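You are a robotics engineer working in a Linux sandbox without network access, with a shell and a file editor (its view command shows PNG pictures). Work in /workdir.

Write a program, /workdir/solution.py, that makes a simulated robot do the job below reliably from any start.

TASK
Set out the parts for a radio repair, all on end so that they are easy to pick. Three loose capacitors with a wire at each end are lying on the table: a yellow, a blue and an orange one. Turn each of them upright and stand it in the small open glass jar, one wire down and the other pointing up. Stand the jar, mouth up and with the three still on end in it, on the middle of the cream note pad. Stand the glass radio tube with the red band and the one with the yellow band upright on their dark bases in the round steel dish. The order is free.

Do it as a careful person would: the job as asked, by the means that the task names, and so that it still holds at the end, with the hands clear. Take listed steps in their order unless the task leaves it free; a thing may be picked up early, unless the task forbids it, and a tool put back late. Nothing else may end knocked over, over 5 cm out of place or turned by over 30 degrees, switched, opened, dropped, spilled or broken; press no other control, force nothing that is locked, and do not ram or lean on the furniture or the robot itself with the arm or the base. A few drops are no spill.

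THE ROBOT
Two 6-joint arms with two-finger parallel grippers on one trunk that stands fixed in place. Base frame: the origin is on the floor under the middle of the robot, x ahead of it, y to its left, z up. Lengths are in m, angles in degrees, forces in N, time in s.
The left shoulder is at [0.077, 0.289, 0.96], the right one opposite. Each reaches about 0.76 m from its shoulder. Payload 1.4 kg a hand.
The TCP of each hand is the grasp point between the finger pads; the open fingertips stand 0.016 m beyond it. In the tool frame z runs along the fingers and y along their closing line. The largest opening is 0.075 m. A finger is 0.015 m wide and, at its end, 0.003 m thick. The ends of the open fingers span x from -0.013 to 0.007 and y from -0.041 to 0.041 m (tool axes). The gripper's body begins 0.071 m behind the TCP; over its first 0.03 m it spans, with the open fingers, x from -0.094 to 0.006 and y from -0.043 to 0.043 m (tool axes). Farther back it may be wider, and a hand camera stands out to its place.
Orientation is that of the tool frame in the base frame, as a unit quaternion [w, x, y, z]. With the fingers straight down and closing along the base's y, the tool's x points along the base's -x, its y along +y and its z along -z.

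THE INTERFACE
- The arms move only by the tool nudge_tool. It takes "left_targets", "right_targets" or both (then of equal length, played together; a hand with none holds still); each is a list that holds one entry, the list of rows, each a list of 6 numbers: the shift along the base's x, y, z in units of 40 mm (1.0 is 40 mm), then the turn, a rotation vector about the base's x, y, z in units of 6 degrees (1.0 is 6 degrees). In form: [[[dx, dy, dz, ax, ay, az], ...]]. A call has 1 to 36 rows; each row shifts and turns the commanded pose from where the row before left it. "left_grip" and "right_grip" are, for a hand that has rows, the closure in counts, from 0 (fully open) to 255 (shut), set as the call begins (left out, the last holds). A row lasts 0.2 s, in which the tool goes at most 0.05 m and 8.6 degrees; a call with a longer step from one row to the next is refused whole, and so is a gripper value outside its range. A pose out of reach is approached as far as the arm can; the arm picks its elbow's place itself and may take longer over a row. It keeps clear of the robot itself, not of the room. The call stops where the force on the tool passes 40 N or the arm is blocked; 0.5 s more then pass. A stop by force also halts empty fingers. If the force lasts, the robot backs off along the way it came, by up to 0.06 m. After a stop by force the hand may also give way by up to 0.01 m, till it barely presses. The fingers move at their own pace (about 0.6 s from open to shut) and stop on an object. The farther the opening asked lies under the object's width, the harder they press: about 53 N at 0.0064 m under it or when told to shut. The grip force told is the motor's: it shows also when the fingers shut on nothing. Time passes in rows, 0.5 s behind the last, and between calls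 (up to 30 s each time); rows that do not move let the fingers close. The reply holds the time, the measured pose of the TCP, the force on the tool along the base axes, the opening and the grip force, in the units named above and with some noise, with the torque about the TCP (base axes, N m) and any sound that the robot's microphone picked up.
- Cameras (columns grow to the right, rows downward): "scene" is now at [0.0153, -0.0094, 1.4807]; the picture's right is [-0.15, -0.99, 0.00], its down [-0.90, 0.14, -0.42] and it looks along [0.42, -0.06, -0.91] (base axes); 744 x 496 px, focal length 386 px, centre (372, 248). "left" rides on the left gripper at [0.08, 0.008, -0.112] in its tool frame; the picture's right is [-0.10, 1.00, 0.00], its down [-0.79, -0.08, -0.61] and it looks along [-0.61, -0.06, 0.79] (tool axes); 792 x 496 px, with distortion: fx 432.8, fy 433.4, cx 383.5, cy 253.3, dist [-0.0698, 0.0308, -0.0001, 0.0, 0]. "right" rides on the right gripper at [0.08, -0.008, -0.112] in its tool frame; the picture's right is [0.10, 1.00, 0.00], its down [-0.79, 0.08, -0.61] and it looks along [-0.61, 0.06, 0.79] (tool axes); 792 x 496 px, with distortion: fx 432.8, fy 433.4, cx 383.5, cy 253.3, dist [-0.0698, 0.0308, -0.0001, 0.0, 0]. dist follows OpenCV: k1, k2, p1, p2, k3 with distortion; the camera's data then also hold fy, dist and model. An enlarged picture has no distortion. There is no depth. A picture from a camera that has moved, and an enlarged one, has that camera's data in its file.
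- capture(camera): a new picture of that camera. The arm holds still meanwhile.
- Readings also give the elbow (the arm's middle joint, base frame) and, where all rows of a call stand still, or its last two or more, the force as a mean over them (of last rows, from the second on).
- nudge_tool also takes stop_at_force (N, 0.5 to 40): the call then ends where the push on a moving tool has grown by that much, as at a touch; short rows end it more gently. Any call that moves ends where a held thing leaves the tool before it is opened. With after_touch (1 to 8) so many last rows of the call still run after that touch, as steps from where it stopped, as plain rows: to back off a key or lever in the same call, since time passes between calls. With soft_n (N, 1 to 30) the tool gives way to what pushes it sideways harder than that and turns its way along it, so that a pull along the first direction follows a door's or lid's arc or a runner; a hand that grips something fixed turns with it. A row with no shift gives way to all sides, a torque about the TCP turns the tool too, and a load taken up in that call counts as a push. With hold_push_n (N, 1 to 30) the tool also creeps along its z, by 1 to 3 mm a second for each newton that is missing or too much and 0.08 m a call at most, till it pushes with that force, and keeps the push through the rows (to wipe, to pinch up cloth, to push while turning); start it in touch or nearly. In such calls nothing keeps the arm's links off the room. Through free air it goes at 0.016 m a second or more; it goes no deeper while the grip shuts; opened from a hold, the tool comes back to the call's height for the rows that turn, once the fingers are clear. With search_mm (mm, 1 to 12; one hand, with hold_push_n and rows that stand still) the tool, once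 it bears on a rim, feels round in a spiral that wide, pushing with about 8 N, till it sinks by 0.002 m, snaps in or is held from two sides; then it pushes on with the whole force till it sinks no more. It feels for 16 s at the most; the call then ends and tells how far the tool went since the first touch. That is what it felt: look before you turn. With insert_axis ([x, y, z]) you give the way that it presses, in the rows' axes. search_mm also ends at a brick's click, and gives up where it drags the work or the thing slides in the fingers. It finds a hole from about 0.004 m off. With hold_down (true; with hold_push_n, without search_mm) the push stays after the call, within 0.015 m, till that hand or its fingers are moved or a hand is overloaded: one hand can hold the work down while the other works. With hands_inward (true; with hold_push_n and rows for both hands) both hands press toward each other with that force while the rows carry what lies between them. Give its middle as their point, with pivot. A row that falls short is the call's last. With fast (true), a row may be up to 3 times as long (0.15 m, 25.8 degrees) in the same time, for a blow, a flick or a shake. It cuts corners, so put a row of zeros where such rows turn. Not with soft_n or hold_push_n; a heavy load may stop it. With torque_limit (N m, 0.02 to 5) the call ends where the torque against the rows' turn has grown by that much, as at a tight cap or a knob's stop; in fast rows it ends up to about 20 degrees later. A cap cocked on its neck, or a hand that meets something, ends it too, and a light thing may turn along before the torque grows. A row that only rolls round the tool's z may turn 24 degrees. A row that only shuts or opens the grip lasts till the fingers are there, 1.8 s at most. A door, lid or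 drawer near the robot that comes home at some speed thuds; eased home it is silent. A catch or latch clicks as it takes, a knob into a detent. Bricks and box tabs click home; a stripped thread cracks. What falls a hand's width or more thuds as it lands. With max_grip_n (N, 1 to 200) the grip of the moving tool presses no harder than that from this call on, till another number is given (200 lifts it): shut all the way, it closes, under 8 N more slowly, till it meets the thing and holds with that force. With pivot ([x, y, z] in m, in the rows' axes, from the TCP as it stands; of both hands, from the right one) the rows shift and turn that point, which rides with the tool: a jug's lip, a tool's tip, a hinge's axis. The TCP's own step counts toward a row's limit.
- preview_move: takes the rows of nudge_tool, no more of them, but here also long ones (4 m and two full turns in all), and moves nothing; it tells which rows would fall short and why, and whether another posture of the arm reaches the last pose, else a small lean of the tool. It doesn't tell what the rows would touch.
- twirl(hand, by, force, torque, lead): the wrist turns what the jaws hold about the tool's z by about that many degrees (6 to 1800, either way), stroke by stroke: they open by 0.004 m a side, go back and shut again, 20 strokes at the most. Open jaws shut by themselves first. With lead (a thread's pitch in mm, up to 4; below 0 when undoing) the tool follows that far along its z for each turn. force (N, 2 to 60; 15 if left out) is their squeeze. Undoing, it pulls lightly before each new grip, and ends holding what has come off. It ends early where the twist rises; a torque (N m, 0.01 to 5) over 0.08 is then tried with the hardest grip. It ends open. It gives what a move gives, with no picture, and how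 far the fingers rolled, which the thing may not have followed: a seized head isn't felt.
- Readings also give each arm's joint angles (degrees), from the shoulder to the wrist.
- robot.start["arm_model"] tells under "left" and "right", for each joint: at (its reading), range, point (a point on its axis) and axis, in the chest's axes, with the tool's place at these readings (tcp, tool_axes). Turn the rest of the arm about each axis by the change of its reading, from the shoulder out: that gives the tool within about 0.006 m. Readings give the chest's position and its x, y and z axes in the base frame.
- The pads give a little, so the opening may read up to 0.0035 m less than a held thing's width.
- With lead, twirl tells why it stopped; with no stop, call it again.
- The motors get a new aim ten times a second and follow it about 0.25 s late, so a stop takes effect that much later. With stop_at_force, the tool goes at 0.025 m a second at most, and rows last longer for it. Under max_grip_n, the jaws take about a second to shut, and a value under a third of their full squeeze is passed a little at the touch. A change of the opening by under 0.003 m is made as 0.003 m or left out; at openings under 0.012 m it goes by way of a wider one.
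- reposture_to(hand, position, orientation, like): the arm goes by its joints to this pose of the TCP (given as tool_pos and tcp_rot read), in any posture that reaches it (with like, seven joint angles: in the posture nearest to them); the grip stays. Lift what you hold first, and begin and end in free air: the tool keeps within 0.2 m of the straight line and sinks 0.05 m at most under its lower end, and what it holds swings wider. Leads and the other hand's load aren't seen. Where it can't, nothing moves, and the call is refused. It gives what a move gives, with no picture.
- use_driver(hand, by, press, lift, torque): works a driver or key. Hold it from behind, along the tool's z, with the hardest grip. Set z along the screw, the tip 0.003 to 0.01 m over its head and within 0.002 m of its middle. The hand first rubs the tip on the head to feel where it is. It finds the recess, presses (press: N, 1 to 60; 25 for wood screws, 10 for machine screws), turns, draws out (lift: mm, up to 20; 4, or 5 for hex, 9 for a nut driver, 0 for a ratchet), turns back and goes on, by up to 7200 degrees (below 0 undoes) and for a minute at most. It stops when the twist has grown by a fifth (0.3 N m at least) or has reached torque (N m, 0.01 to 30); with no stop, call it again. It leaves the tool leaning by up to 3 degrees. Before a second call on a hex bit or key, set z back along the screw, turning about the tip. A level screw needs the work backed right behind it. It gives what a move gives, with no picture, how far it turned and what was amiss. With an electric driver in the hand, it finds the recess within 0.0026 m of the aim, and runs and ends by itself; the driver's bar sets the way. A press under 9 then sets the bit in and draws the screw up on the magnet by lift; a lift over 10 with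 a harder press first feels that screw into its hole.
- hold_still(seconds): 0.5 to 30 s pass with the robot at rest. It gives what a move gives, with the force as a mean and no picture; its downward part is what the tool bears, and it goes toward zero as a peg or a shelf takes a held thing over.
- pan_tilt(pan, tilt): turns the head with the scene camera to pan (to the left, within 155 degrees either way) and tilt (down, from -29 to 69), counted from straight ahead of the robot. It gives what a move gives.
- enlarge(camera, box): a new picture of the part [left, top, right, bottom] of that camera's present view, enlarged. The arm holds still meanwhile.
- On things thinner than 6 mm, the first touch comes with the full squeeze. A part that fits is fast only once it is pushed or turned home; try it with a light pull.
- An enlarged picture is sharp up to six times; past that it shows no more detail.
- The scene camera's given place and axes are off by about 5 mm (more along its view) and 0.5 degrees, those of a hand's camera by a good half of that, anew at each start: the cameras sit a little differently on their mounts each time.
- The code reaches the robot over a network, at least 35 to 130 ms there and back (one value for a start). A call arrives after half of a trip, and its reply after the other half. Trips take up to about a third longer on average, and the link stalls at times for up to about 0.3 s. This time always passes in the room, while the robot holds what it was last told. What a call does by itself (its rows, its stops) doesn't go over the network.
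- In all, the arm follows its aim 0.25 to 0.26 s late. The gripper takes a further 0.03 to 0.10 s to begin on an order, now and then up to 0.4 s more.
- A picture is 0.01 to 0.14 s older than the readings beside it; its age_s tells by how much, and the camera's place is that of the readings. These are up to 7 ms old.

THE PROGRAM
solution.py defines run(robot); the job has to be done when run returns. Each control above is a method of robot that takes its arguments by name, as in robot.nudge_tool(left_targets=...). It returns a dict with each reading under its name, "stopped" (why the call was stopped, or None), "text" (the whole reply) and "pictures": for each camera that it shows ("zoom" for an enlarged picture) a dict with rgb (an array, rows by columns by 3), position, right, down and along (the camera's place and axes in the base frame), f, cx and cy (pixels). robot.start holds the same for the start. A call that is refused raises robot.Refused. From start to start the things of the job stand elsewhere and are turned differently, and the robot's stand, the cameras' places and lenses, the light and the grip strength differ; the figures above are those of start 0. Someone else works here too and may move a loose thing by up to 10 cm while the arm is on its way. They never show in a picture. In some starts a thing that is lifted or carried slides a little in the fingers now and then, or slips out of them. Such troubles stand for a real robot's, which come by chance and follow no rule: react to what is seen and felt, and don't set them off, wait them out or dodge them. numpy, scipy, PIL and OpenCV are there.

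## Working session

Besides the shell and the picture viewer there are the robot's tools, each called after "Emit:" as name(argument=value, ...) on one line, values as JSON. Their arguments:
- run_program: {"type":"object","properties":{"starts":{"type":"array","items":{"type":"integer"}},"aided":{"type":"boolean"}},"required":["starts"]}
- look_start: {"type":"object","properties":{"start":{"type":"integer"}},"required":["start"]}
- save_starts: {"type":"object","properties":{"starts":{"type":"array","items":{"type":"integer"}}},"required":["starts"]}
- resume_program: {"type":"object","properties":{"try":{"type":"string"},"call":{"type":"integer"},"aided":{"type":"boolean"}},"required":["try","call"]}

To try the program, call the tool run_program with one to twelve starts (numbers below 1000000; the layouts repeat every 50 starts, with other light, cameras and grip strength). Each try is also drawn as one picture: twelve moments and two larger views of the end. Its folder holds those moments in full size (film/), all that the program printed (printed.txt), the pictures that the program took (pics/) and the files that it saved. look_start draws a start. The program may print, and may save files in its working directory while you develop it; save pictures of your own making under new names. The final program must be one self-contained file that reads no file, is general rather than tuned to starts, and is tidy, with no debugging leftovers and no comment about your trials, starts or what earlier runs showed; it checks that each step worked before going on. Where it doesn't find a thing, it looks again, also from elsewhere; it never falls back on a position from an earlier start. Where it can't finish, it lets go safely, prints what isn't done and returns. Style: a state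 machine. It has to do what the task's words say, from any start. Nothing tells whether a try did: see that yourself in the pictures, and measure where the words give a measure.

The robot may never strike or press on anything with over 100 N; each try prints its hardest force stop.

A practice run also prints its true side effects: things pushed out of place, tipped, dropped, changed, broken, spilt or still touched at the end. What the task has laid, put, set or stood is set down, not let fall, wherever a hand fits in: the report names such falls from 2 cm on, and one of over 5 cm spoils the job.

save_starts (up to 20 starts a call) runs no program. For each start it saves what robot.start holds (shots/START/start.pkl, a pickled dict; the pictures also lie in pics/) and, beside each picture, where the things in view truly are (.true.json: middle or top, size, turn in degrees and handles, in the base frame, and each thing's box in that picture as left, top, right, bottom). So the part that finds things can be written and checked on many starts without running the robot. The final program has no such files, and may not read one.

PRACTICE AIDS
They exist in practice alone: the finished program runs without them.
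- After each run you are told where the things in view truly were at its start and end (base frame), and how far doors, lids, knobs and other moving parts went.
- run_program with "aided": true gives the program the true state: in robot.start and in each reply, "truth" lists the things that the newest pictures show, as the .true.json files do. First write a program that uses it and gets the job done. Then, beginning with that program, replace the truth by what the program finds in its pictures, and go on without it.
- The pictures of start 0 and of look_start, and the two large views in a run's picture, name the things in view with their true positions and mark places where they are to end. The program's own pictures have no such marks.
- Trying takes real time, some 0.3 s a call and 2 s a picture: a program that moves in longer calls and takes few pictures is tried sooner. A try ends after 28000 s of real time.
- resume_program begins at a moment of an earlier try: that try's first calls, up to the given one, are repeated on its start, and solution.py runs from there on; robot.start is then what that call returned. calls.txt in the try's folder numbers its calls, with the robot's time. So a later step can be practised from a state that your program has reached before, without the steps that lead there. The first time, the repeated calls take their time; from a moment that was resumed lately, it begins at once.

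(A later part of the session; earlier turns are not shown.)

Emit:
run_program(starts=[160,162,164,166,168,170,172,174,176,178])

```text
start 160: the program ran to its end; ended at 471 s after 233 calls; force stops 0; side effects: none; picture: runs/037_start160/film.png
truly, at the start (base frame, m): electrolytic capacitor middle [0.54, 0.085, 0.766], turned 177.0 degrees; nut jar top [0.619, -0.086, 0.764], turned 90.0 degrees; dipped film capacitor middle [0.501, -0.066, 0.767], turned -129.0 degrees; polyester capacitor middle [0.574, 0.026, 0.765], turned -40.0 degrees; small glass jar middle [0.619, -0.086, 0.786], turned 90.0 degrees; stock list pad middle [0.451, 0.217, 0.762], turned 69.0 degrees; six-volt radio tube middle [0.492, -0.22, 0.802], turned 147.0 degrees; dish top [0.533, -0.429, 0.774], turned -168.0 degrees; four-volt radio tube middle [0.623, -0.302, 0.807], turned 95.0 degrees; steel parts dish middle [0.533, -0.429, 0.781], turned -168.0 degrees; old paper capacitor middle [0.685, -0.285, 0.768], turned -80.0 degrees
truly, at the end (base frame, m): electrolytic capacitor middle [0.446, 0.221, 0.815], turned 86.0 degrees; nut jar top [0.455, 0.216, 0.768], turned 109.0 degrees; dipped film capacitor middle [0.46, 0.223, 0.815], turned -139.0 degrees; polyester capacitor middle [0.45, 0.207, 0.814], turned 60.0 degrees; small glass jar middle [0.455, 0.216, 0.79], turned 109.0 degrees; stock list pad middle [0.451, 0.217, 0.762], turned 69.0 degrees; six-volt radio tube middle [0.562, -0.438, 0.816], turned 121.0 degrees; dish top [0.533, -0.429, 0.774], turned -168.0 degrees; four-volt radio tube middle [0.527, -0.402, 0.821], turned 51.0 degrees; steel parts dish middle [0.533, -0.429, 0.781], turned -168.0 degrees; sponge middle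 [0.6, -0.59, 0.776]
truly, parts that move: tester test key slides from 0 (shut) to 2 (open) mm: -0 at the start, -0 to -0 on the way, -0 at the end; tester range dial turns from 0 (shut) to 120 (open) degrees: 0 at the start, 0 to 0 on the way, 0 at the end; parts scale tare button slides from 0 (shut) to 2 (open) mm: -0 at the start, -0 to -0 on the way, -0 at the end; right sprung contact slides from 0 (shut) to 1 (open) mm: -0 at the start, -0 to -0 on the way, -0 at the end; left sprung contact slides from 0 (shut) to 1 (open) mm: -0 at the start, -0 to -0 on the way, -0 at the end

start 162: the program ran to its end; ended at 400 s after 221 calls; force stops 0; side effects: none; picture: runs/037_start162/film.png
truly, at the start (base frame, m): electrolytic capacitor middle [0.384, 0.025, 0.766], turned 174.0 degrees; nut jar top [0.435, 0.137, 0.764], turned 94.0 degrees; dipped film capacitor middle [0.403, -0.059, 0.767], turned -26.0 degrees; polyester capacitor middle [0.504, 0.195, 0.765], turned 172.0 degrees; small glass jar middle [0.435, 0.137, 0.786], turned 94.0 degrees; stock list pad middle [0.429, 0.299, 0.762], turned 34.0 degrees; six-volt radio tube middle [0.467, -0.195, 0.802], turned 134.0 degrees; dish top [0.407, -0.319, 0.774], turned -88.0 degrees; four-volt radio tube middle [0.566, -0.253, 0.807], turned 180.0 degrees; steel parts dish middle [0.407, -0.319, 0.781], turned -88.0 degrees; old paper capacitor middle [0.635, -0.185, 0.768], turned -80.0 degrees; large carbon resistor middle [0.635, 0.05, 0.764], turned -82.0 degrees; sponge middle [0.55, -0.49, 0.776]; film resistor middle [0.685, 0.015, 0.764], turned -102.0 degrees; jar lid middle [0.62, 0.35, 0.766], turned -90.0 degrees; tester range dial middle [0.743, -0.234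, 0.808], turned to 0.0 degrees (shut 0.0, open 120.0)
truly, at the end (base frame, m): electrolytic capacitor middle [0.421, 0.302, 0.814], turned 171.0 degrees; nut jar top [0.431, 0.301, 0.768], turned 116.0 degrees; dipped film capacitor middle [0.436, 0.293, 0.815], turned 107.0 degrees; polyester capacitor middle [0.437, 0.31, 0.814], turned 44.0 degrees; small glass jar middle [0.431, 0.301, 0.79], turned 116.0 degrees; stock list pad middle [0.429, 0.299, 0.762], turned 34.0 degrees; six-volt radio tube middle [0.433, -0.319, 0.816], turned 119.0 degrees; dish top [0.407, -0.319, 0.774], turned -88.0 degrees; four-volt radio tube middle [0.386, -0.304, 0.821], turned 159.0 degrees; steel parts dish middle [0.407, -0.319, 0.781], turned -88.0 degrees; sponge middle [0.55, -0.49, 0.776]
truly, parts that move: tester range dial turns from 0 (shut) to 120 (open) degrees: 0 at the start, 0 to 0 on the way, 0 at the end; tester test key slides from 0 (shut) to 2 (open) mm: -0 at the start, -0 to -0 on the way, -0 at the end; parts scale tare button slides from 0 (shut) to 2 (open) mm: -0 at the start, -0 to -0 on the way, -0 at the end

start 164: the program ran to its end; ended at 420 s after 221 calls; force stops 0; side effects: none; picture: runs/037_start164/film.png
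truly, at the start (base frame, m): electrolytic capacitor middle [0.509, 0.136, 0.766], turned -164.0 degrees; nut jar top [0.51, 0.064, 0.764], turned -163.0 degrees; dipped film capacitor middle [0.48, -0.145, 0.767], turned -154.0 degrees; polyester capacitor middle [0.617, 0.136, 0.765], turned 62.0 degrees; small glass jar middle [0.51, 0.064, 0.786], turned -163.0 degrees; stock list pad middle [0.493, 0.282, 0.762], turned -69.0 degrees; six-volt radio tube middle [0.592, -0.12, 0.802], turned 76.0 degrees; dish top [0.474, -0.298, 0.774], turned 89.0 degrees; four-volt radio tube middle [0.602, -0.223, 0.807], turned 111.0 degrees; steel parts dish middle [0.474, -0.298, 0.781], turned 89.0 degrees; old paper capacitor middle [0.685, -0.285, 0.768], turned -80.0 degrees; large carbon resistor middle [0.685, -0.05, 0.764], turned -82.0 degrees
truly, at the end (base frame, m): electrolytic capacitor middle [0.488, 0.288, 0.815], turned 76.0 degrees; nut jar top [0.495, 0.282, 0.768], turned -132.0 degrees; dipped film capacitor middle [0.502, 0.286, 0.814], turned 47.0 degrees; polyester capacitor middle [0.493, 0.271, 0.815], turned 89.0 degrees; small glass jar middle [0.495, 0.282, 0.79], turned -132.0 degrees; stock list pad middle [0.493, 0.282, 0.762], turned -69.0 degrees; six-volt radio tube middle [0.505, -0.298, 0.816], turned 57.0 degrees; dish top [0.474, -0.298, 0.774], turned 89.0 degrees; four-volt radio tube middle [0.461, -0.272, 0.821], turned 75.0 degrees; steel parts dish middle [0.474, -0.298, 0.781], turned 89.0 degrees; sponge middle [0.6, -0.59, 0.776]
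truly, parts that move: tester test key slides from 0 (shut) to 2 (open) mm: -0 at the start, -0 to -0 on the way, -0 at the end; tester range dial turns from 0 (shut) to 120 (open) degrees: 0 at the start, 0 to 0 on the way, 0 at the end; left sprung contact slides from 0 (shut) to 1 (open) mm: -0 at the start, -0 to -0 on the way, -0 at the end

start 166: the program ran to its end; ended at 456 s after 234 calls; force stops 0; side effects: none; picture: runs/037_start166/film.png
truly, at the start (base frame, m): electrolytic capacitor middle [0.505, 0.009, 0.766], turned -15.0 degrees; nut jar top [0.528, -0.059, 0.764], turned -84.0 degrees; dipped film capacitor middle [0.379, -0.139, 0.767], turned -163.0 degrees; polyester capacitor middle [0.564, 0.133, 0.765], turned 175.0 degrees; small glass jar middle [0.528, -0.059, 0.786], turned -84.0 degrees; stock list pad middle [0.415, 0.215, 0.762], turned -155.0 degrees; six-volt radio tube middle [0.478, -0.141, 0.802], turned 163.0 degrees; dish top [0.443, -0.357, 0.774], turned -79.0 degrees; four-volt radio tube middle [0.581, -0.255, 0.807], turned -78.0 degrees; steel parts dish middle [0.443, -0.357, 0.781], turned -79.0 degrees; old paper capacitor middle [0.635, -0.235, 0.768], turned -80.0 degrees; large carbon resistor middle [0.635, 0.0, 0.764], turned -82.0 degrees; jar lid middle [0.62, 0.3, 0.766], turned -90.0 degrees; film resistor middle [0.685, -0.035, 0.764], turned -102.0 degrees; tester range dial middle [0.743, -0.284, 0.808], turned to 0.0 degrees (shut 0.0, open 120.0); sponge middle [0.55, -0.54, 0.776]
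truly, at the end (base frame, m): electrolytic capacitor middle [0.416, 0.225, 0.814], turned -105.0 degrees; nut jar top [0.415, 0.215, 0.768], turned -63.0 degrees; dipped film capacitor middle [0.421, 0.209, 0.815], turned -31.0 degrees; polyester capacitor middle [0.404, 0.216, 0.815], turned -168.0 degrees; small glass jar middle [0.415, 0.215, 0.79], turned -63.0 degrees; stock list pad middle [0.415, 0.215, 0.762], turned -155.0 degrees; six-volt radio tube middle [0.471, -0.36, 0.816], turned 141.0 degrees; dish top [0.443, -0.357, 0.774], turned -79.0 degrees; four-volt radio tube middle [0.436, -0.331, 0.821], turned -110.0 degrees; steel parts dish middle [0.443, -0.357, 0.781], turned -79.0 degrees; sponge middle [0.55, -0.54, 0.776]
truly, parts that move: tester range dial turns from 0 (shut) to 120 (open) degrees: 0 at the start, 0 to 0 on the way, 0 at the end; tester test key slides from 0 (shut) to 2 (open) mm: -0 at the start, -0 to -0 on the way, -0 at the end; parts scale tare button slides from 0 (shut) to 2 (open) mm: -0 at the start, -0 to -0 on the way, -0 at the end; right sprung contact slides from 0 (shut) to 1 (open) mm: -0 at the start, -0 to -0 on the way, -0 at the end; left sprung contact slides from 0 (shut) to 1 (open) mm: -0 at the start, -0 to -0 on the way, -0 at the end
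Setback: the orange capacitor is not seen where it should be.

start 168: the program ran to its end; ended at 436 s after 227 calls; force stops 0; side effects: none; picture: runs/037_start168/film.png
truly, at the start (base frame, m): electrolytic capacitor middle [0.453, 0.042, 0.766], turned -167.0 degrees; nut jar top [0.533, -0.106, 0.764], turned -76.0 degrees; dipped film capacitor middle [0.389, -0.113, 0.767], turned -149.0 degrees; polyester capacitor middle [0.597, -0.043, 0.765], turned 84.0 degrees; small glass jar middle [0.533, -0.106, 0.786], turned -76.0 degrees; stock list pad middle [0.449, 0.213, 0.762], turned -95.0 degrees; six-volt radio tube middle [0.594, -0.201, 0.802], turned 3.0 degrees; dish top [0.466, -0.415, 0.774], turned -28.0 degrees; four-volt radio tube middle [0.454, -0.199, 0.807], turned -110.0 degrees; steel parts dish middle [0.466, -0.415, 0.781], turned -28.0 degrees; old paper capacitor middle [0.635, -0.285, 0.768], turned -80.0 degrees; jar lid middle [0.62, 0.25, 0.766], turned -90.0 degrees; sponge middle [0.55, -0.59, 0.776]
truly, at the end (base frame, m): electrolytic capacitor middle [0.448, 0.208, 0.81], turned -59.0 degrees; nut jar top [0.453, 0.214, 0.768], turned -51.0 degrees; dipped film capacitor middle [0.462, 0.212, 0.815], turned -35.0 degrees; polyester capacitor middle [0.449, 0.224, 0.814], turned 154.0 degrees; small glass jar middle [0.453, 0.214, 0.79], turned -51.0 degrees; stock list pad middle [0.449, 0.213, 0.762], turned -95.0 degrees; six-volt radio tube middle [0.493, -0.423, 0.816], turned -36.0 degrees; dish top [0.466, -0.415, 0.774], turned -28.0 degrees; four-volt radio tube middle [0.463, -0.389, 0.821], turned -169.0 degrees; steel parts dish middle [0.466, -0.415, 0.781], turned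 -28.0 degrees; sponge middle [0.55, -0.59, 0.776]
truly, parts that move: tester test key slides from 0 (shut) to 2 (open) mm: -0 at the start, -0 to -0 on the way, -0 at the end; tester range dial turns from 0 (shut) to 120 (open) degrees: 0 at the start, 0 to 0 on the way, 0 at the end; left sprung contact slides from 0 (shut) to 1 (open) mm: -0 at the start, -0 to -0 on the way, -0 at the end; parts scale tare button slides from 0 (shut) to 2 (open) mm: -0 at the start, -0 to -0 on the way, -0 at the end

start 170: the program ran to its end; ended at 421 s after 219 calls; force stops 0; side effects: none; picture: runs/037_start170/film.png
truly, at the start (base frame, m): electrolytic capacitor middle [0.386, 0.043, 0.766], turned 7.0 degrees; nut jar top [0.52, -0.022, 0.764], turned -137.0 degrees; dipped film capacitor middle [0.372, -0.124, 0.767], turned -137.0 degrees; polyester capacitor middle [0.568, 0.119, 0.765], turned -128.0 degrees; small glass jar middle [0.52, -0.022, 0.786], turned -137.0 degrees; stock list pad middle [0.456, 0.282, 0.762], turned 7.0 degrees; six-volt radio tube middle [0.506, -0.087, 0.802], turned 1.0 degrees; dish top [0.499, -0.287, 0.774], turned -123.0 degrees; four-volt radio tube middle [0.559, -0.132, 0.807], turned -83.0 degrees; steel parts dish middle [0.499, -0.287, 0.781], turned -123.0 degrees; old paper capacitor middle [0.635, -0.235, 0.768], turned -80.0 degrees; large carbon resistor middle [0.635, 0.0, 0.764], turned -82.0 degrees; sponge middle [0.55, -0.54, 0.776]; jar lid middle [0.62, 0.3, 0.766], turned -90.0 degrees; tester test key middle [0.741, -0.234, 0.8], slid to -0.0 (shut 0.0, open 0.002); tester range dial middle [0.743, -0.284, 0.808], turned to 0.0 degrees (shut 0.0, open 120.0)
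truly, at the end (base frame, m): electrolytic capacitor middle [0.464, 0.29, 0.815], turned -127.0 degrees; nut jar top [0.458, 0.283, 0.768], turned -102.0 degrees; dipped film capacitor middle [0.456, 0.274, 0.815], turned 95.0 degrees; polyester capacitor middle [0.449, 0.289, 0.815], turned 147.0 degrees; small glass jar middle [0.458, 0.283, 0.79], turned -102.0 degrees; stock list pad middle [0.456, 0.282, 0.762], turned 7.0 degrees; six-volt radio tube middle [0.526, -0.285, 0.816], turned -42.0 degrees; dish top [0.499, -0.287, 0.774], turned -123.0 degrees; four-volt radio tube middle [0.488, -0.311, 0.821], turned -74.0 degrees; sponge middle [0.55, -0.54, 0.776]; steel parts dish middle [0.499, -0.287, 0.781], turned -123.0 degrees
truly, parts that move: tester test key slides from 0 (shut) to 2 (open) mm: -0 at the start, -0 to -0 on the way, -0 at the end; tester range dial turns from 0 (shut) to 120 (open) degrees: 0 at the start, 0 to 0 on the way, 0 at the end; parts scale tare button slides from 0 (shut) to 2 (open) mm: -0 at the start, -0 to -0 on the way, -0 at the end; left sprung contact slides from 0 (shut) to 1 (open) mm: -0 at the start, -0 to -0 on the way, -0 at the end

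start 172: the program ran to its end; ended at 453 s after 234 calls; force stops 0; side effects: none; picture: runs/037_start172/film.png
truly, at the start (base frame, m): electrolytic capacitor middle [0.422, 0.135, 0.766], turned 142.0 degrees; nut jar top [0.426, 0.059, 0.764], turned 82.0 degrees; dipped film capacitor middle [0.452, -0.038, 0.767], turned -26.0 degrees; polyester capacitor middle [0.584, 0.085, 0.765], turned -47.0 degrees; small glass jar middle [0.426, 0.059, 0.786], turned 82.0 degrees; stock list pad middle [0.512, 0.36, 0.762], turned -155.0 degrees; six-volt radio tube middle [0.572, -0.06, 0.802], turned 88.0 degrees; four-volt radio tube middle [0.624, -0.095, 0.807], turned -98.0 degrees; steel parts dish middle [0.542, -0.314, 0.781], turned 118.0 degrees; old paper capacitor middle [0.685, -0.185, 0.768], turned -80.0 degrees
truly, at the end (base frame, m): electrolytic capacitor middle [0.506, 0.358, 0.809], turned -81.0 degrees; nut jar top [0.511, 0.362, 0.768], turned 125.0 degrees; dipped film capacitor middle [0.52, 0.358, 0.815], turned 150.0 degrees; polyester capacitor middle [0.513, 0.373, 0.815], turned -110.0 degrees; small glass jar middle [0.511, 0.362, 0.79], turned 125.0 degrees; stock list pad middle [0.512, 0.36, 0.762], turned -155.0 degrees; six-volt radio tube middle [0.573, -0.314, 0.816], turned 93.0 degrees; dish top [0.542, -0.314, 0.774], turned 118.0 degrees; four-volt radio tube middle [0.534, -0.335, 0.821], turned -88.0 degrees; steel parts dish middle [0.542, -0.314, 0.781], turned 118.0 degrees; sponge middle [0.6, -0.49, 0.776]
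truly, parts that move: tester test key slides from 0 (shut) to 2 (open) mm: -0 at the start, -0 to -0 on the way, -0 at the end; tester range dial turns from 0 (shut) to 120 (open) degrees: 0 at the start, 0 to 0 on the way, 0 at the end; parts scale tare button slides from 0 (shut) to 2 (open) mm: -0 at the start, -0 to -0 on the way, -0 at the end
Setback: the blue capacitor is not seen where it should be.

start 174: the program ran to its end; ended at 402 s after 218 calls; force stops 0; side effects: none; picture: runs/037_start174/film.png
truly, at the start (base frame, m): electrolytic capacitor middle [0.305, 0.178, 0.766], turned -89.0 degrees; nut jar top [0.494, 0.011, 0.764], turned -11.0 degrees; dipped film capacitor middle [0.355, -0.081, 0.767], turned 114.0 degrees; polyester capacitor middle [0.381, 0.127, 0.765], turned 118.0 degrees; small glass jar middle [0.494, 0.011, 0.786], turned -11.0 degrees; stock list pad middle [0.449, 0.254, 0.762], turned 90.0 degrees; six-volt radio tube middle [0.418, -0.184, 0.802], turned 153.0 degrees; dish top [0.415, -0.357, 0.774], turned -65.0 degrees; four-volt radio tube middle [0.43, -0.113, 0.807], turned -156.0 degrees; steel parts dish middle [0.415, -0.357, 0.781], turned -65.0 degrees; old paper capacitor middle [0.585, -0.235, 0.768], turned -80.0 degrees; tester test key middle [0.691, -0.234, 0.8], slid to -0.0 (shut 0.0, open 0.002); tester range dial middle [0.693, -0.284, 0.808], turned to 0.0 degrees (shut 0.0, open 120.0); sponge middle [0.5, -0.54, 0.776]; large carbon resistor middle [0.585, 0.0, 0.764], turned -82.0 degrees; film resistor middle [0.635, -0.035, 0.764], turned -102.0 degrees
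truly, at the end (base frame, m): electrolytic capacitor middle [0.445, 0.26, 0.81], turned -121.0 degrees; nut jar top [0.45, 0.254, 0.768], turned 21.0 degrees; dipped film capacitor middle [0.459, 0.257, 0.815], turned 14.0 degrees; polyester capacitor middle [0.448, 0.244, 0.814], turned -108.0 degrees; small glass jar middle [0.45, 0.254, 0.79], turned 21.0 degrees; stock list pad middle [0.449, 0.254, 0.762], turned 90.0 degrees; six-volt radio tube middle [0.447, -0.36, 0.816], turned 134.0 degrees; dish top [0.415, -0.357, 0.774], turned -65.0 degrees; four-volt radio tube middle [0.407, -0.331, 0.821], turned 147.0 degrees; steel parts dish middle [0.415, -0.357, 0.781], turned -65.0 degrees; sponge middle [0.5, -0.54, 0.776]; parts scale tare button middle [0.604, -0.51, 0.779], slid to -0.0 (shut 0.0, open 0.002); jar lid middle [0.57, 0.3, 0.766], turned -90.0 degrees
truly, parts that move: tester test key slides from 0 (shut) to 2 (open) mm: -0 at the start, -0 to -0 on the way, -0 at the end; tester range dial turns from 0 (shut) to 120 (open) degrees: 0 at the start, 0 to 0 on the way, 0 at the end; parts scale tare button slides from 0 (shut) to 2 (open) mm: -0 at the start, -0 to -0 on the way, -0 at the end; left sprung contact slides from 0 (shut) to 1 (open) mm: -0 at the start, -0 to -0 on the way, -0 at the end

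start 176: the program ran to its end; ended at 557 s after 283 calls; force stops 0; side effects: none; picture: runs/037_start176/film.png
truly, at the start (base frame, m): electrolytic capacitor middle [0.459, 0.055, 0.766], turned -44.0 degrees; nut jar top [0.424, -0.026, 0.764], turned -157.0 degrees; dipped film capacitor middle [0.371, -0.142, 0.767], turned -67.0 degrees; polyester capacitor middle [0.543, 0.097, 0.765], turned -104.0 degrees; small glass jar middle [0.424, -0.026, 0.786], turned -157.0 degrees; stock list pad middle [0.481, 0.297, 0.762], turned -51.0 degrees; six-volt radio tube middle [0.556, -0.184, 0.802], turned 38.0 degrees; dish top [0.429, -0.332, 0.774], turned -120.0 degrees; four-volt radio tube middle [0.597, -0.326, 0.807], turned -15.0 degrees; steel parts dish middle [0.429, -0.332, 0.781], turned -120.0 degrees; jar lid middle [0.62, 0.3, 0.766], turned -90.0 degrees; old paper capacitor middle [0.635, -0.235, 0.768], turned -80.0 degrees
truly, at the end (base frame, m): electrolytic capacitor middle [0.476, 0.303, 0.814], turned -86.0 degrees; nut jar top [0.484, 0.297, 0.768], turned -114.0 degrees; dipped film capacitor middle [0.492, 0.302, 0.814], turned -137.0 degrees; polyester capacitor middle [0.482, 0.287, 0.814], turned 81.0 degrees; small glass jar middle [0.484, 0.297, 0.79], turned -114.0 degrees; stock list pad middle [0.481, 0.297, 0.762], turned -51.0 degrees; six-volt radio tube middle [0.453, -0.337, 0.816], turned 23.0 degrees; dish top [0.429, -0.332, 0.774], turned -120.0 degrees; four-volt radio tube middle [0.411, -0.315, 0.821], turned -26.0 degrees; steel parts dish middle [0.429, -0.332, 0.781], turned -120.0 degrees; sponge middle [0.55, -0.54, 0.776]
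truly, parts that move: tester test key slides from 0 (shut) to 2 (open) mm: -0 at the start, -0 to -0 on the way, -0 at the end; tester range dial turns from 0 (shut) to 120 (open) degrees: 0 at the start, 0 to 0 on the way, 0 at the end; parts scale tare button slides from 0 (shut) to 2 (open) mm: -0 at the start, -0 to -0 on the way, -0 at the end; case lid turns from 0 (shut) to 150 (open) degrees: -0 at the start, -0 to -0 on the way, -0 at the end
Setback: the note pad is not seen where it should be.
Setback: the note pad is not seen where it should be.
Setback: the note pad is not seen where it should be.
Setback: the note pad is not seen where it should be.

start 178: the program ran to its end; ended at 414 s after 220 calls; force stops 0; side effects: none; picture: runs/037_start178/film.png
truly, at the start (base frame, m): electrolytic capacitor middle [0.383, 0.043, 0.766], turned -42.0 degrees; nut jar top [0.495, 0.021, 0.764], turned -34.0 degrees; dipped film capacitor middle [0.358, -0.113, 0.767], turned -94.0 degrees; polyester capacitor middle [0.531, 0.103, 0.765], turned -144.0 degrees; small glass jar middle [0.495, 0.021, 0.786], turned -34.0 degrees; stock list pad middle [0.528, 0.263, 0.762], turned 176.0 degrees; six-volt radio tube middle [0.577, 0.004, 0.802], turned -72.0 degrees; dish top [0.493, -0.318, 0.774], turned -70.0 degrees; four-volt radio tube middle [0.468, -0.108, 0.807], turned 65.0 degrees; steel parts dish middle [0.493, -0.318, 0.781], turned -70.0 degrees; old paper capacitor middle [0.635, -0.185, 0.768], turned -80.0 degrees; large carbon resistor middle [0.635, 0.05, 0.764], turned -82.0 degrees; sponge middle [0.55, -0.49, 0.776]; tester range dial middle [0.743, -0.234, 0.808], turned to 0.0 degrees (shut 0.0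, open 120.0); tester test key middle [0.741, -0.184, 0.8], slid to -0.0 (shut 0.0, open 0.002); parts scale tare button middle [0.654, -0.46, 0.779], slid to -0.0 (shut 0.0, open 0.002)
truly, at the end (base frame, m): electrolytic capacitor middle [0.536, 0.259, 0.812], turned 165.0 degrees; nut jar top [0.529, 0.265, 0.768], turned -4.0 degrees; dipped film capacitor middle [0.529, 0.274, 0.815], turned -96.0 degrees; polyester capacitor middle [0.519, 0.262, 0.815], turned -139.0 degrees; small glass jar middle [0.529, 0.265, 0.79], turned -4.0 degrees; stock list pad middle [0.528, 0.263, 0.762], turned 176.0 degrees; six-volt radio tube middle [0.521, -0.317, 0.816], turned -87.0 degrees; dish top [0.493, -0.318, 0.774], turned -70.0 degrees; four-volt radio tube middle [0.482, -0.293, 0.821], turned 12.0 degrees; sponge middle [0.55, -0.49, 0.776]; steel parts dish middle [0.493, -0.318, 0.781], turned -70.0 degrees; unsealed disc pouch middle [0.51, -0.78, 0.764], turned -96.0 degrees
truly, parts that move: tester range dial turns from 0 (shut) to 120 (open) degrees: 0 at the start, 0 to 0 on the way, 0 at the end; tester test key slides from 0 (shut) to 2 (open) mm: -0 at the start, -0 to -0 on the way, -0 at the end; parts scale tare button slides from 0 (shut) to 2 (open) mm: -0 at the start, -0 to -0 on the way, -0 at the end; left sprung contact slides from 0 (shut) to 1 (open) mm: -0 at the start, -0 to -0 on the way, -0 at the end
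```

```bash
cd /workdir && ls runs/037_start176 runs/037_start176/pics | head -150 | tr '\n' ' '; echo; cat runs/037_start176/printed.txt; grep -nE "capture|enlarge" runs/037_start176/calls.txt | cut -c1-110 | head -120 | awk '{printf "%s | ", $0} END{print ""}' | cut -c1-6000
```

```text
runs/037_start176: calls.txt film film.png pics printed.txt solution.py  runs/037_start176/pics: 000_left.json 000_left.png 000_right.json 000_right.png 000_scene.json 000_scene.png 005_zoom.json 005_zoom.png 006_zoom.json 006_zoom.png 009_left.json 009_left.png 011_left.json 011_left.png 014_left.json 014_left.png 017_left.json 017_left.png 019_left.json 019_left.png 022_left.json 022_left.png 028_right.json 028_right.png 030_right.json 030_right.png 033_right.json 033_right.png 036_right.json 036_right.png 038_right.json 038_right.png 041_right.json 041_right.png 043_zoom.json 043_zoom.png 044_zoom.json 044_zoom.png 048_right.json 048_right.png 051_right.json 051_right.png 053_right.json 053_right.png 055_right.json 055_right.png 059_right.json 059_right.png 062_right.json 062_right.png 064_right.json 064_right.png 069_right.json 069_right.png 071_zoom.json 071_zoom.png 072_zoom.json 072_zoom.png 077_right.json 077_right.png 079_right.json 079_right.png 081_right.json 081_right.png 086_right.json 086_right.png 092_right.json 092_right.png 095_right.json 095_right.png 098_right.json 098_right.png 103_right.json 103_right.png 105_zoom.json 105_zoom.png 106_zoom.json 106_zoom.png 110_left.json 110_left.png 112_left.json 112_left.png 114_left.json 114_left.png 116_left.json 116_left.png 122_left.json 122_left.png 125_left.json 125_left.png 128_left.json 128_left.png 134_left.json 134_left.png 136_zoom.json 136_zoom.png 137_zoom.json 137_zoom.png 141_left.json 141_left.png 143_left.json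 143_left.png 145_left.json 145_left.png 153_left.json 153_left.png 157_left.json 157_left.png 158_left.json 158_left.png 160_left.json 160_left.png 165_zoom.json 165_zoom.png 166_zoom.json 166_zoom.png 169_left.json 169_left.png 170_left.json 170_left.png 173_left.json 173_left.png 178_left.json 178_left.png 180_left.json 180_left.png 186_zoom.json 186_zoom.png 187_zoom.json 187_zoom.png 191_left.json 191_left.png 192_left.json 192_left.png 194_left.json 194_left.png 199_left.json 199_left.png 205_zoom.json 205_zoom.png 206_zoom.json 
Setback: the note pad is not seen where it should be.
Setback: the note pad is not seen where it should be.
Setback: the note pad is not seen where it should be.
Setback: the note pad is not seen where it should be.
4:4 7.5 s enlarge | 5:5 7.6 s enlarge | 7:7 15.4 s capture | 9:9 19.4 s capture | 11:11 24.6 s capture | 13:13 31.4 s capture | 15:15 36.0 s capture | 17:17 41.2 s capture | 21:21 55.0 s capture | 23:23 59.4 s capture | 25:25 64.8 s capture | 27:27 71.3 s capture | 29:29 75.8 s capture | 31:31 81.0 s capture | 33:33 85.4 s enlarge | 34:34 85.5 s enlarge | 37:37 92.7 s capture | 39:39 94.8 s capture | 41:41 96.9 s capture | 43:43 99.2 s capture | 46:46 106.1 s capture | 48:48 110.8 s capture | 50:50 113.0 s capture | 54:54 119.3 s capture | 56:56 123.3 s enlarge | 57:57 123.5 s enlarge | 60:60 130.5 s capture | 62:62 132.4 s capture | 64:64 134.7 s capture | 68:68 139.8 s capture | 73:73 150.1 s capture | 75:75 155.8 s capture | 78:78 159.3 s capture | 82:82 165.8 s capture | 84:84 169.6 s enlarge | 85:85 169.7 s enlarge | 88:88 177.3 s capture | 90:90 180.1 s capture | 92:92 181.9 s capture | 94:94 184.2 s capture | 99:99 193.1 s capture | 101:101 198.9 s capture | 104:104 202.0 s capture | 109:109 209.7 s capture | 111:111 213.9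 s enlarge | 112:112 214.0 s enlarge | 115:115 224.2 s capture | 117:117 227.4 s capture | 119:119 229.5 s capture | 126:126 241.7 s capture | 129:129 256.4 s capture | 130:130 256.6 s capture | 132:132 260.3 s capture | 136:136 273.4 s enlarge | 137:137 273.5 s enlarge | 140:140 284.8 s capture | 141:141 285.1 s capture | 143:143 288.6 s capture | 148:148 295.3 s capture | 150:150 297.2 s capture | 155:155 312.0 s enlarge | 156:156 312.1 s enlarge | 159:159 323.0 s capture | 160:160 323.2 s capture | 162:162 326.7 s capture | 167:167 333.6 s capture | 172:172 348.4 s enlarge | 173:173 348.5 s enlarge | 176:176 359.2 s capture | 177:177 359.5 s capture | 179:179 362.9 s capture | 186:186 372.5 s capture | 188:188 374.3 s capture | 195:195 386.1 s capture | 197:197 391.1 s enlarge | 198:198 391.2 s enlarge | 201:201 399.1 s capture | 203:203 402.3 s capture | 205:205 404.7 s capture | 212:212 416.8 s capture | 215:215 430.2 s capture | 216:216 430.5 s capture | 218:218 434.0 s capture | 222:222 446.2 s enlarge | 223:223 446.3 s enlarge | 226:226 456.9 s capture | 227:227 457.2 s capture | 229:229 460.8 s capture | 235:235 469.2 s capture | 237:237 471.0 s capture | 244:244 482.4 s capture | 246:246 487.6 s enlarge | 247:247 487.7 s enlarge | 250:250 494.7 s capture | 252:252 502.3 s capture | 254:254 504.5 s capture | 260:260 515.1 s capture | 262:262 523.5 s capture | 263:263 523.8 s capture | 265:265 527.1 s capture | 271:271 535.1 s capture | 273:273 536.9 s capture | 280:280 548.6 s capture | 282:282 556.8 s enlarge | 283:283 556.9 s enlarge | 
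```

View /workdir/runs/037_start176/film.png

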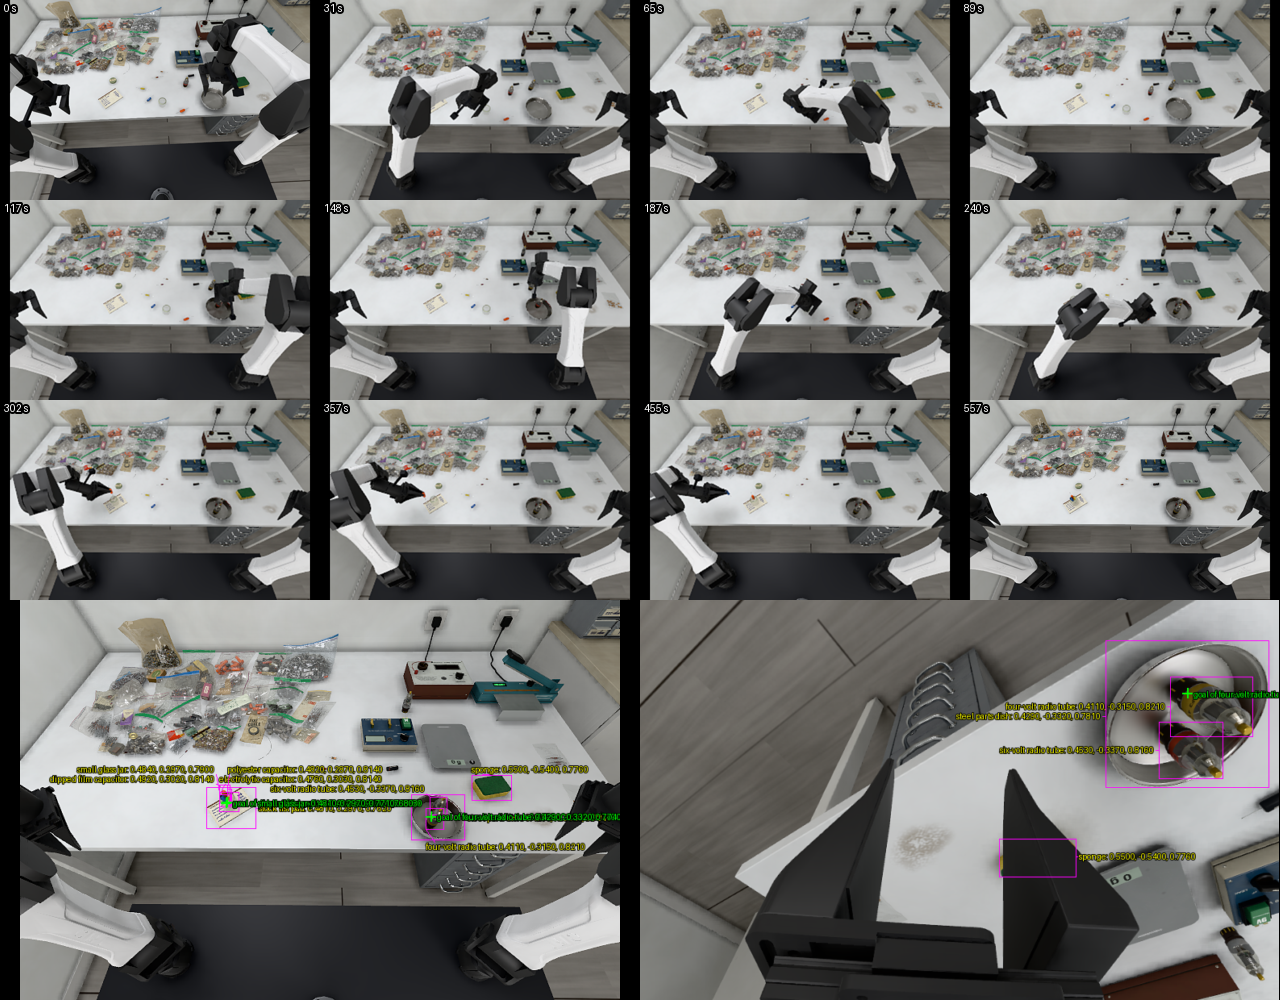

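```bash
cd /workdir && ls runs/037_start176/pics/*_left.png | sed 's/.*\///' | tr '\n' ' '; cat dev/mont.py; python3 dev/mont.py 2 0.8 runs/037_start176/pics/{160,180,199,173}_left.png
```

```text
000_left.png 009_left.png 011_left.png 014_left.png 017_left.png 019_left.png 022_left.png 110_left.png 112_left.png 114_left.png 116_left.png 122_left.png 125_left.png 128_left.png 134_left.png 141_left.png 143_left.png 145_left.png 153_left.png 157_left.png 158_left.png 160_left.png 169_left.png 170_left.png 173_left.png 178_left.png 180_left.png 191_left.png 192_left.png 194_left.png 199_left.png 210_left.png 211_left.png 213_left.png 220_left.png 222_left.png 230_left.png 237_left.png 239_left.png 241_left.png 248_left.png 252_left.png 253_left.png 255_left.png 264_left.png 265_left.png 267_left.png 273_left.png 275_left.png 283_left.png 289_left.png 291_left.png 293_left.png 300_left.png 302_left.png 303_left.png 305_left.png 312_left.png 314_left.png 321_left.png import sys,cv2,numpy as np
# usage: mont.py cols scale files...
cols=int(sys.argv[1]); sc=float(sys.argv[2]); fs=sys.argv[3:]
ims=[cv2.imread(f) for f in fs]
ims=[cv2.resize(i,None,fx=sc,fy=sc,interpolation=cv2.INTER_AREA if sc<1 else cv2.INTER_CUBIC) for i in ims]
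H=max(i.shape[0] for i in ims);W=max(i.shape[1] for i in ims)
rows=(len(ims)+cols-1)//cols
o=np.zeros((rows*H,cols*W,3),np.uint8)
for k,(i,f) in enumerate(zip(ims,fs)):
    cv2.putText(i,f.split('/')[-1][:-4],(4,14),0,.5,(255,0,255),1)
    o[k//cols*H:k//cols*H+i.shape[0],k%cols*W:k%cols*W+i.shape[1]]=i
cv2.imwrite('/workdir/v.png',o)
```

View /workdir/v.png

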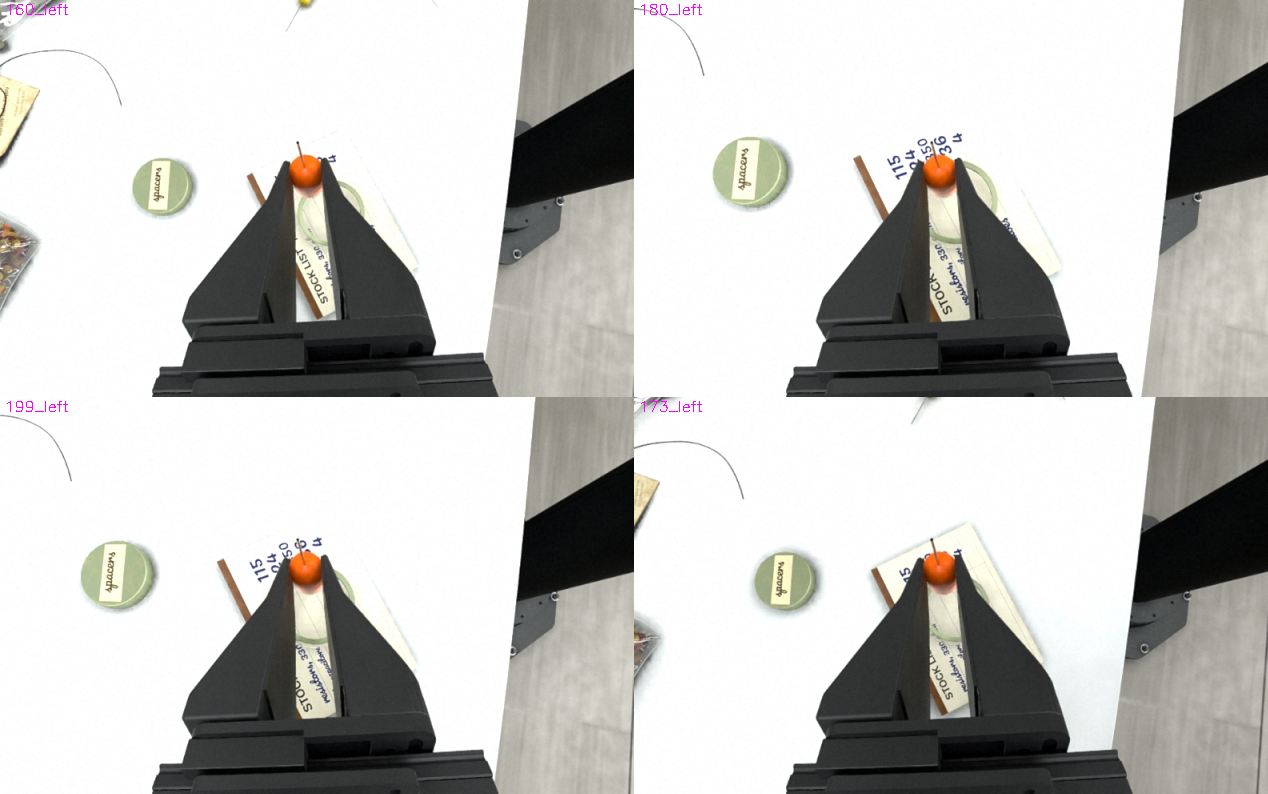

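```bash
cd /workdir && cat dev/hooks.py | head -150; cat dev/lib.py; ls runs/036_start126 | head -20; grep -n "jar" runs/036_start126/log.txt | sed -n 60,75p | cut -c1-260
```

```text
# debug wrapper: logs states, looks and errors against the truth (aided runs)
import os,traceback
class Spy:
    def __init__(s,r): s.r=r; s.start=r.start; s.Refused=r.Refused; s.T={}; s.n=0; s.t=0; s.fresh=set(); s.note(r.start); s.log=[]; s.tm={}
    def note(s,rep):
        if rep.get('truth'):
            s.T.update({t['name']:t for t in rep['truth']}); s.fresh={t['name'] for t in rep['truth']}
        s.t=rep.get('t',s.t)
    def __getattr__(s,name):
        f=getattr(s.r,name)
        def g(**k):
            s.n+=1; t0=time.time(); rep=f(**k); s.tm[name]=s.tm.get(name,0)+time.time()-t0; s.note(rep)
            if rep.get('stopped'): print('   STOP call',s.n,rep['stopped'][:80],rep['left_width'],rep['right_width'])
            for line in rep.get('text','').split('\n'):
                if 'sound' in line.lower() or 'heard' in line.lower(): print('   call',s.n,line[:200])
            s.last=rep
            s.log.append((s.n,name,{a:b for a,b in k.items()},{a:b for a,b in rep.items() if a not in('pictures','text')}))
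            return rep
        return g
CENTRE={'tube with the red band':.042,'tube with the yellow band':.047,'jar':.026,'note pad':.002,'dish':.021}
def short(t): return 'fing' if t is None else {'capacitor':'c','tube':'t'}.get(t.kind,'')+(t.colour[0].upper() if t.kind in('capacitor','tube') else t.kind)
def err_of(job,th,sg=None):
    spy=job.robot
    if th is None or th.frame is None or TN[th.name] not in spy.fresh: return ''
    t=spy.T[TN[th.name]]; p=job.world.pose(th)
    if th.holder: p=(sg.tool if sg is not None and sg.view.side else job.arms[th.holder].pose)@p
    e=(p.apply(UP*CENTRE.get(th.name,0))-t['centre'])*1e3
    return '(%.1f %.1f %.1f'%tuple(e)+(' tilt %.0f/%s'%(np.degrees(np.arccos(abs(p.axis[2]))),t.get('tilt')) if th.holder or job.bench.in_jar(th) else '')+')'
_print=print
def print(*a,**k):
    with open('log.txt','a') as f: _print(*a,file=f)
    if str(a[0]).startswith(('Setback','END','Not','   STOP')): _print(*a)
def report(spy):
    T=spy.T; c=lambda n: np.array(T[TN[n]]['centre'])*1e3
    try:
        o='END jar-pad %s'%(c('jar')-c('note pad'))+' caps '+' '.join('%s/%s'%(c(k+' capacitor')-c('jar')+[0,0,26],T[TN[k+' capacitor']]['tilt']) for k in('orange','blue','yellow'))
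        o+=' tubes '+' '.join('%s/%s'%(c('tube with the %s band'%k)-c('dish'),T[TN['tube with the %s band'%k]]['tilt']) for k in('red','yellow')); print(o.replace('.',''))
    except KeyError: pass
def run(robot):
    spy=Spy(robot); kinds=open('/workdir/dev/mode.txt').read().split(); again=None
    if kinds and kinds[0].startswith('runs/'):
        run_,_,at=kinds.pop(0).partition(':'); again=pickle.load(open(sorted(glob.glob('/workdir/'+run_+'/st/%s*.pkl'%at))[-1],'rb')); spy.start=again['start']
        for c,p in spy.start['pictures'].items(): p['rgb']=cv2.imread('/workdir/%s/pics/000_%s.png'%(run_,c))[...,::-1].copy()
    job=Job(spy)
    if again:
        rep=spy.hold_still(seconds=.5); w=job.world; w.x,w.P,w.last_q=again['x'].copy(),again['P'].copy(),again['last']
        for a in job.arms.values(): a._read(rep)
        for t,(fr,h) in zip(job.bench.things,again['things']): t.frame,t.holder=fr,h
        job.calibrated=True; v=View(again['pic'],again['white']); v.side,v.width,v.posture=again['side'],again['width'],Posture(again['q'],again['play'])
        job.bench.hand_view=lambda arm: Sighting(w,v); job.bench.look_into_jar(None); del job.bench.hand_view
    os.makedirs('ov',exist_ok=True); t0=time.time(); views=[]
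    om=Sighting.match
    def match(sg,things):
        f,m=om(sg,things)
        cv2.imwrite('ov/%03d_%s.jpg'%(spy.n,sg.view.side or 'head'),draw(sg,things or job.bench.things))
        if sg.view.side:
            focus=[job.thing]+([job.placing.base] if job.placing and job.placing.base else []) if job.thing else []
            print('   %d look %s found %s%s%s %s'%(spy.n,sg.view.side[0],','.join(short(t) for t in f),' MISSED '+','.join(short(t) for t in m) if m else '',' surprise %.0f'%sg.surprise if sg.surprise>15 else '',' '.join(short(t)+err_of(job,t,sg) for t in focus)))
        return f,m
    Sighting.match=match
    osv=Bench.survey
    def survey(b,*a,**k):
        ch=osv(b,*a,**k); print('   %d survey changed %s lost %s'%(spy.n,[short(t) for t in ch],[short(t) for t in b.things if t.frame is None]),' '.join(short(t)+err_of(job,t) for t in ch if t.frame is not None),'heights',*['%s %.1f/%.1f'%(short(t),(b.pose(t).p-b.pose(b.jar).p)[2]*1e3,(spy.T[TN[t.name]]['centre'][2]-spy.T[TN['jar']]['centre'][2]+.026)*1e3) for t in b.riders(b.jar) if spy.T]); return ch
    Bench.survey=survey
    ofl=Arm.feel_to
    def feel(a,pose,*k):
        r=ofl(a,pose,*k); print('     feel',spy.n,(a.pose.p-pose.p)*1e3); return r
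    Arm.feel_to=feel
    otd=Arm.touch_down
    def touch(a,pose,**k):
        otd(a,pose,**k); print('     touch',spy.n,(a.pose.p-pose.p)*1e3)
    Arm.touch_down=touch
    ohv=Bench.hand_view
    def hv(b,arm,wanted=()):
        sg=ohv(b,arm,wanted)
        if sys._getframe(1).f_code.co_name=='look_into_jar':
            v=sg.view; os.makedirs('st',exist_ok=True)
            pickle.dump(dict(x=b.world.x,P=b.world.P,last=b.world.last_q,things=[(t.frame,t.holder) for t in b.things],pic=spy.last['pictures'][arm.side],white=white_of(b.samples[arm.side]),side=v.side,width=v.width,q=v.posture.q,play=v.posture.play,T=spy.T,start={k:(x if k!='pictures' else {c:{a:y for a,y in p.items() if a!='rgb'} for c,p in x.items()}) for k,x in spy.start.items()}),open('st/%03d.pkl'%spy.n,'wb'))
        return sg
    Bench.hand_view=hv
    opp=job.plan_placing
    def pp():
        opp(); P=job.placing; print('     plan',P.base and P.base.name,'h%.0f az%.0f rise%.0f s%.1f'%(heading_of(P.tool.axis)/DEG,heading_of(P.way)/DEG,P.rise*1e3,P.score))
    job.plan_placing=pp
    job.MOST_SETBACKS=12
    rng=np.random.default_rng(int(abs(sum(spy.start['left_joint angles']))*1000))
    if 'last' in kinds:
        kinds.remove('last'); ound=job.undone
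        job.undone=lambda: sorted(ound(),key=lambda t:t.kind=='jar')
    if 'regrip' in kinds:
        kinds.remove('regrip'); ohg=job.is_done; done=set(); ogr=job.grip
        job.is_done=lambda t: ohg(t) and (t.kind!='capacitor' or t in done or job.tries[t]>3)
        def grip_():
            if not job.grasp.lying: done.add(job.thing)
            return ogr()
        job.grip=grip_
    victims=[rng.choice([t for t in job.bench.things if t.kind==k]) for k in kinds]
    otr=job.travel
    def travel(arm,goal,step=FAST,high=False):
        th=job.thing
        if th in victims and th.holder and sys._getframe(1).f_code.co_name=='carry':
            victims.remove(th); path=job.planner.path(arm,goal,high); part=rng.uniform(.15,.8)
            arm.follow(path[:max(1,int(part*len(path)))],step)
            if th.kind=='jar':
                held=job.bench.pose(th); cl=job.planner.cloud()
                for _ in range(3000):
                    at=np.r_[rng.uniform(.38,.6),rng.uniform(-.1,.45),TABLE]
                    if flat_distance(cl,at).min()<.07 or job.bench.room[tuple(cell_of(at))]<.07: continue
                    R=turn(level(rng.uniform(0,6.28))*rng.uniform(54,62)*DEG)@turn(UP*rng.uniform(0,6.28)); J=Pose(at,R); J=J.shifted(UP*(TABLE+.003-lowest(J,th.surface))); P=J@held.inverse()
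                    if job.planner.room(arm.side,P,P.shifted(UP*.03))>.05 and lowest(P,hand_corners(OPEN))>TABLE+.01 and hand_clearance(P,OPEN,cl)>.01: break
                otr(arm,P.shifted(UP*.03),step); arm.line_to(P,CAREFUL)
            elif th.kind!='capacitor':
                for _ in range(60):
                    tw=turn(level(rng.uniform(0,6.28))*rng.uniform(*((50,65) if th.kind=='jar' else (25,35)))*DEG); P=Pose(arm.pose.p+UP*.008,tw@arm.pose.R)
                    if job.planner.room(arm.side,P)>.05 and lowest(P,hand_corners(OPEN))>TABLE+.018 and hand_clearance(P,OPEN,job.planner.cloud())>.005: break
                with suppress(Setback): arm.line_to(P,step)
            print('Not a fault: test lets go of',th.name,'at',(arm.pose@job.bench.pose(th)).p*1e3,'call',spy.n)
            arm.open_to(min(OPEN,th.width+.022)); raise Setback('test drop')
        return otr(arm,goal,step,high)
    job.travel=travel
    for name in STATES:
        def wrapd(fn,name=name):
            def g(*a):
                if name not in('survey','choose','grip'): print('%d t=%.0f %s'%(spy.n,spy.t,name),*(([short(job.thing),job.grasp.side,'direct' if job.direct else 'DETOUR','h%.0f t%.0f l%.0f'%(job.grasp.heading/DEG,job.grasp.tilt/DEG,job.grasp.lean/DEG)] if name=='approach' else ['w %.1f'%(job.arm.width*1e3)] if name=='carry' else [])))
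                try: return fn(*a)
                except Setback: raise
                except Exception: print('Not caught before:',traceback.format_exc()[-900:]); raise
            return g
        if hasattr(job,name): setattr(job,name,wrapd(getattr(job,name)))
    try: job.run()
    except Exception: traceback.print_exc(file=sys.stdout)
    report(spy)
    print('END calls',spy.n,'t',spy.t,'real %.0f'%(time.time()-t0),{k:round(v) for k,v in spy.tm.items()})
    pickle.dump(spy.log,open('calls.pkl','wb'))
STATES=['prepare','survey','calibrate','choose','approach','take','carry','set_down','insert','release','recover','finish','search','withdraw','look_anew','put_back','ease_past_rim']
STATES+=['grip']
import glob,pickle,sys,time
for f in sorted(glob.glob('/workdir/src/*.py')): exec(compile(open(f).read(),f,'exec'))
np.set_printoptions(suppress=True,linewidth=200,precision=1)
TN={'blue capacitor':'electrolytic capacitor','orange capacitor':'dipped film capacitor','yellow capacitor':'polyester capacitor','jar':'small glass jar',
'tube with the red band':'six-volt radio tube','tube with the yellow band':'four-volt radio tube','note pad':'stock list pad','dish':'steel parts dish'}
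def true_pose(th,T):
    t=T[TN[th.name]]; c=np.array(t['centre']); a=np.radians(t['yaw'])
    if th.kind=='capacitor': return Pose(np.r_[c[:2],TABLE+th.width/2],axes_along(level(a),UP))
    return Pose(np.r_[c[:2],TABLE],turn(UP*a))
def tool_read(r,h): return Pose(np.array(r[h+'_tool_pos']),Rotation.from_quat(np.roll(r[h+'_tcp_rot'],-1)).as_matrix())
def cam_of(p): return pose_from(p['position'],p['right'],p['down'],p['along'])
def draw(sg,things,scale=1):
    im=np.clip(sg.view.rgb*215,0,255).astype(np.uint8)[...,::-1].copy(); im=cv2.resize(im,None,fx=scale,fy=scale,interpolation=cv2.INTER_CUBIC)
    for th in things:
        if th is not None and (th.frame is None or (th.holder and th.holder!=sg.view.side)): continue
        if th is None and not sg.view.side: continue
        for m in sg.marks(th,sg._placed(th)[0]):
            o,f=sg.view.offsets(m,np.zeros(2),3)
            for u,ok in zip(m.pixels,f): cv2.circle(im,tuple(np.round(((u+.5)*scale-.5)*8).astype(int)),8,(0,200,0) if ok else (255,0,255),-1,cv2.LINE_AA,3)
    return im
calls.pkl
calls.txt
film
film.png
log.txt
ov
pics
printed.txt
solution.py
st
156:   240 look l found cY cY(-1.5 -6.0 -0.5 tilt 90/5) jar(-0.7 -3.8 -0.5)
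158:     plan jar h79 az-60 rise60 s-0.4
159:   242 look l found cB,cO,jar,pad,cY cY(-0.9 -3.6 1.5 tilt 7/98) jar(-0.7 -3.8 -0.5)
160:   243 look l found cB,cO,jar,pad cY(-0.9 -3.6 1.6 tilt 7/98) jar(-0.7 -3.5 -0.5)
161:   243 look l found cB,cO,jar,pad cY(-0.9 -3.5 1.6 tilt 7/98) jar(-0.7 -3.4 -0.5)
163:     plan jar h-72 az140 rise66 s-0.1
164:   248 look l found pad,cY cY(-0.3 -4.6 1.5 tilt 6/98) jar(-0.7 -3.4 -0.5)
168:   255 look l found pad,cY cY(-0.6 -4.7 0.3 tilt 6/98) jar(-0.7 -3.4 -0.5)
170:   257 look l found jar,pad,cY cY(-0.2 -4.4 0.3 tilt 6/98) jar(-0.7 -3.6 -0.5)
174:   264 look l found cB,cO,cY,jar,pad cY(-0.5 -3.8 -0.9 tilt 10/90) jar(-0.9 -3.2 -0.5)
175:   264 look l found cB,cO,cY,jar,pad cY(-0.4 -4.0 -0.8 tilt 10/90) jar(-0.9 -3.3 -0.5)
178:END jar-pad [ 7 -2 28] caps [ 6  1 45]/112 [-3 -9 48]/78 [-10   4  51]/90 tubes [28 -2 35]/0 [-11  26  40]/0
```

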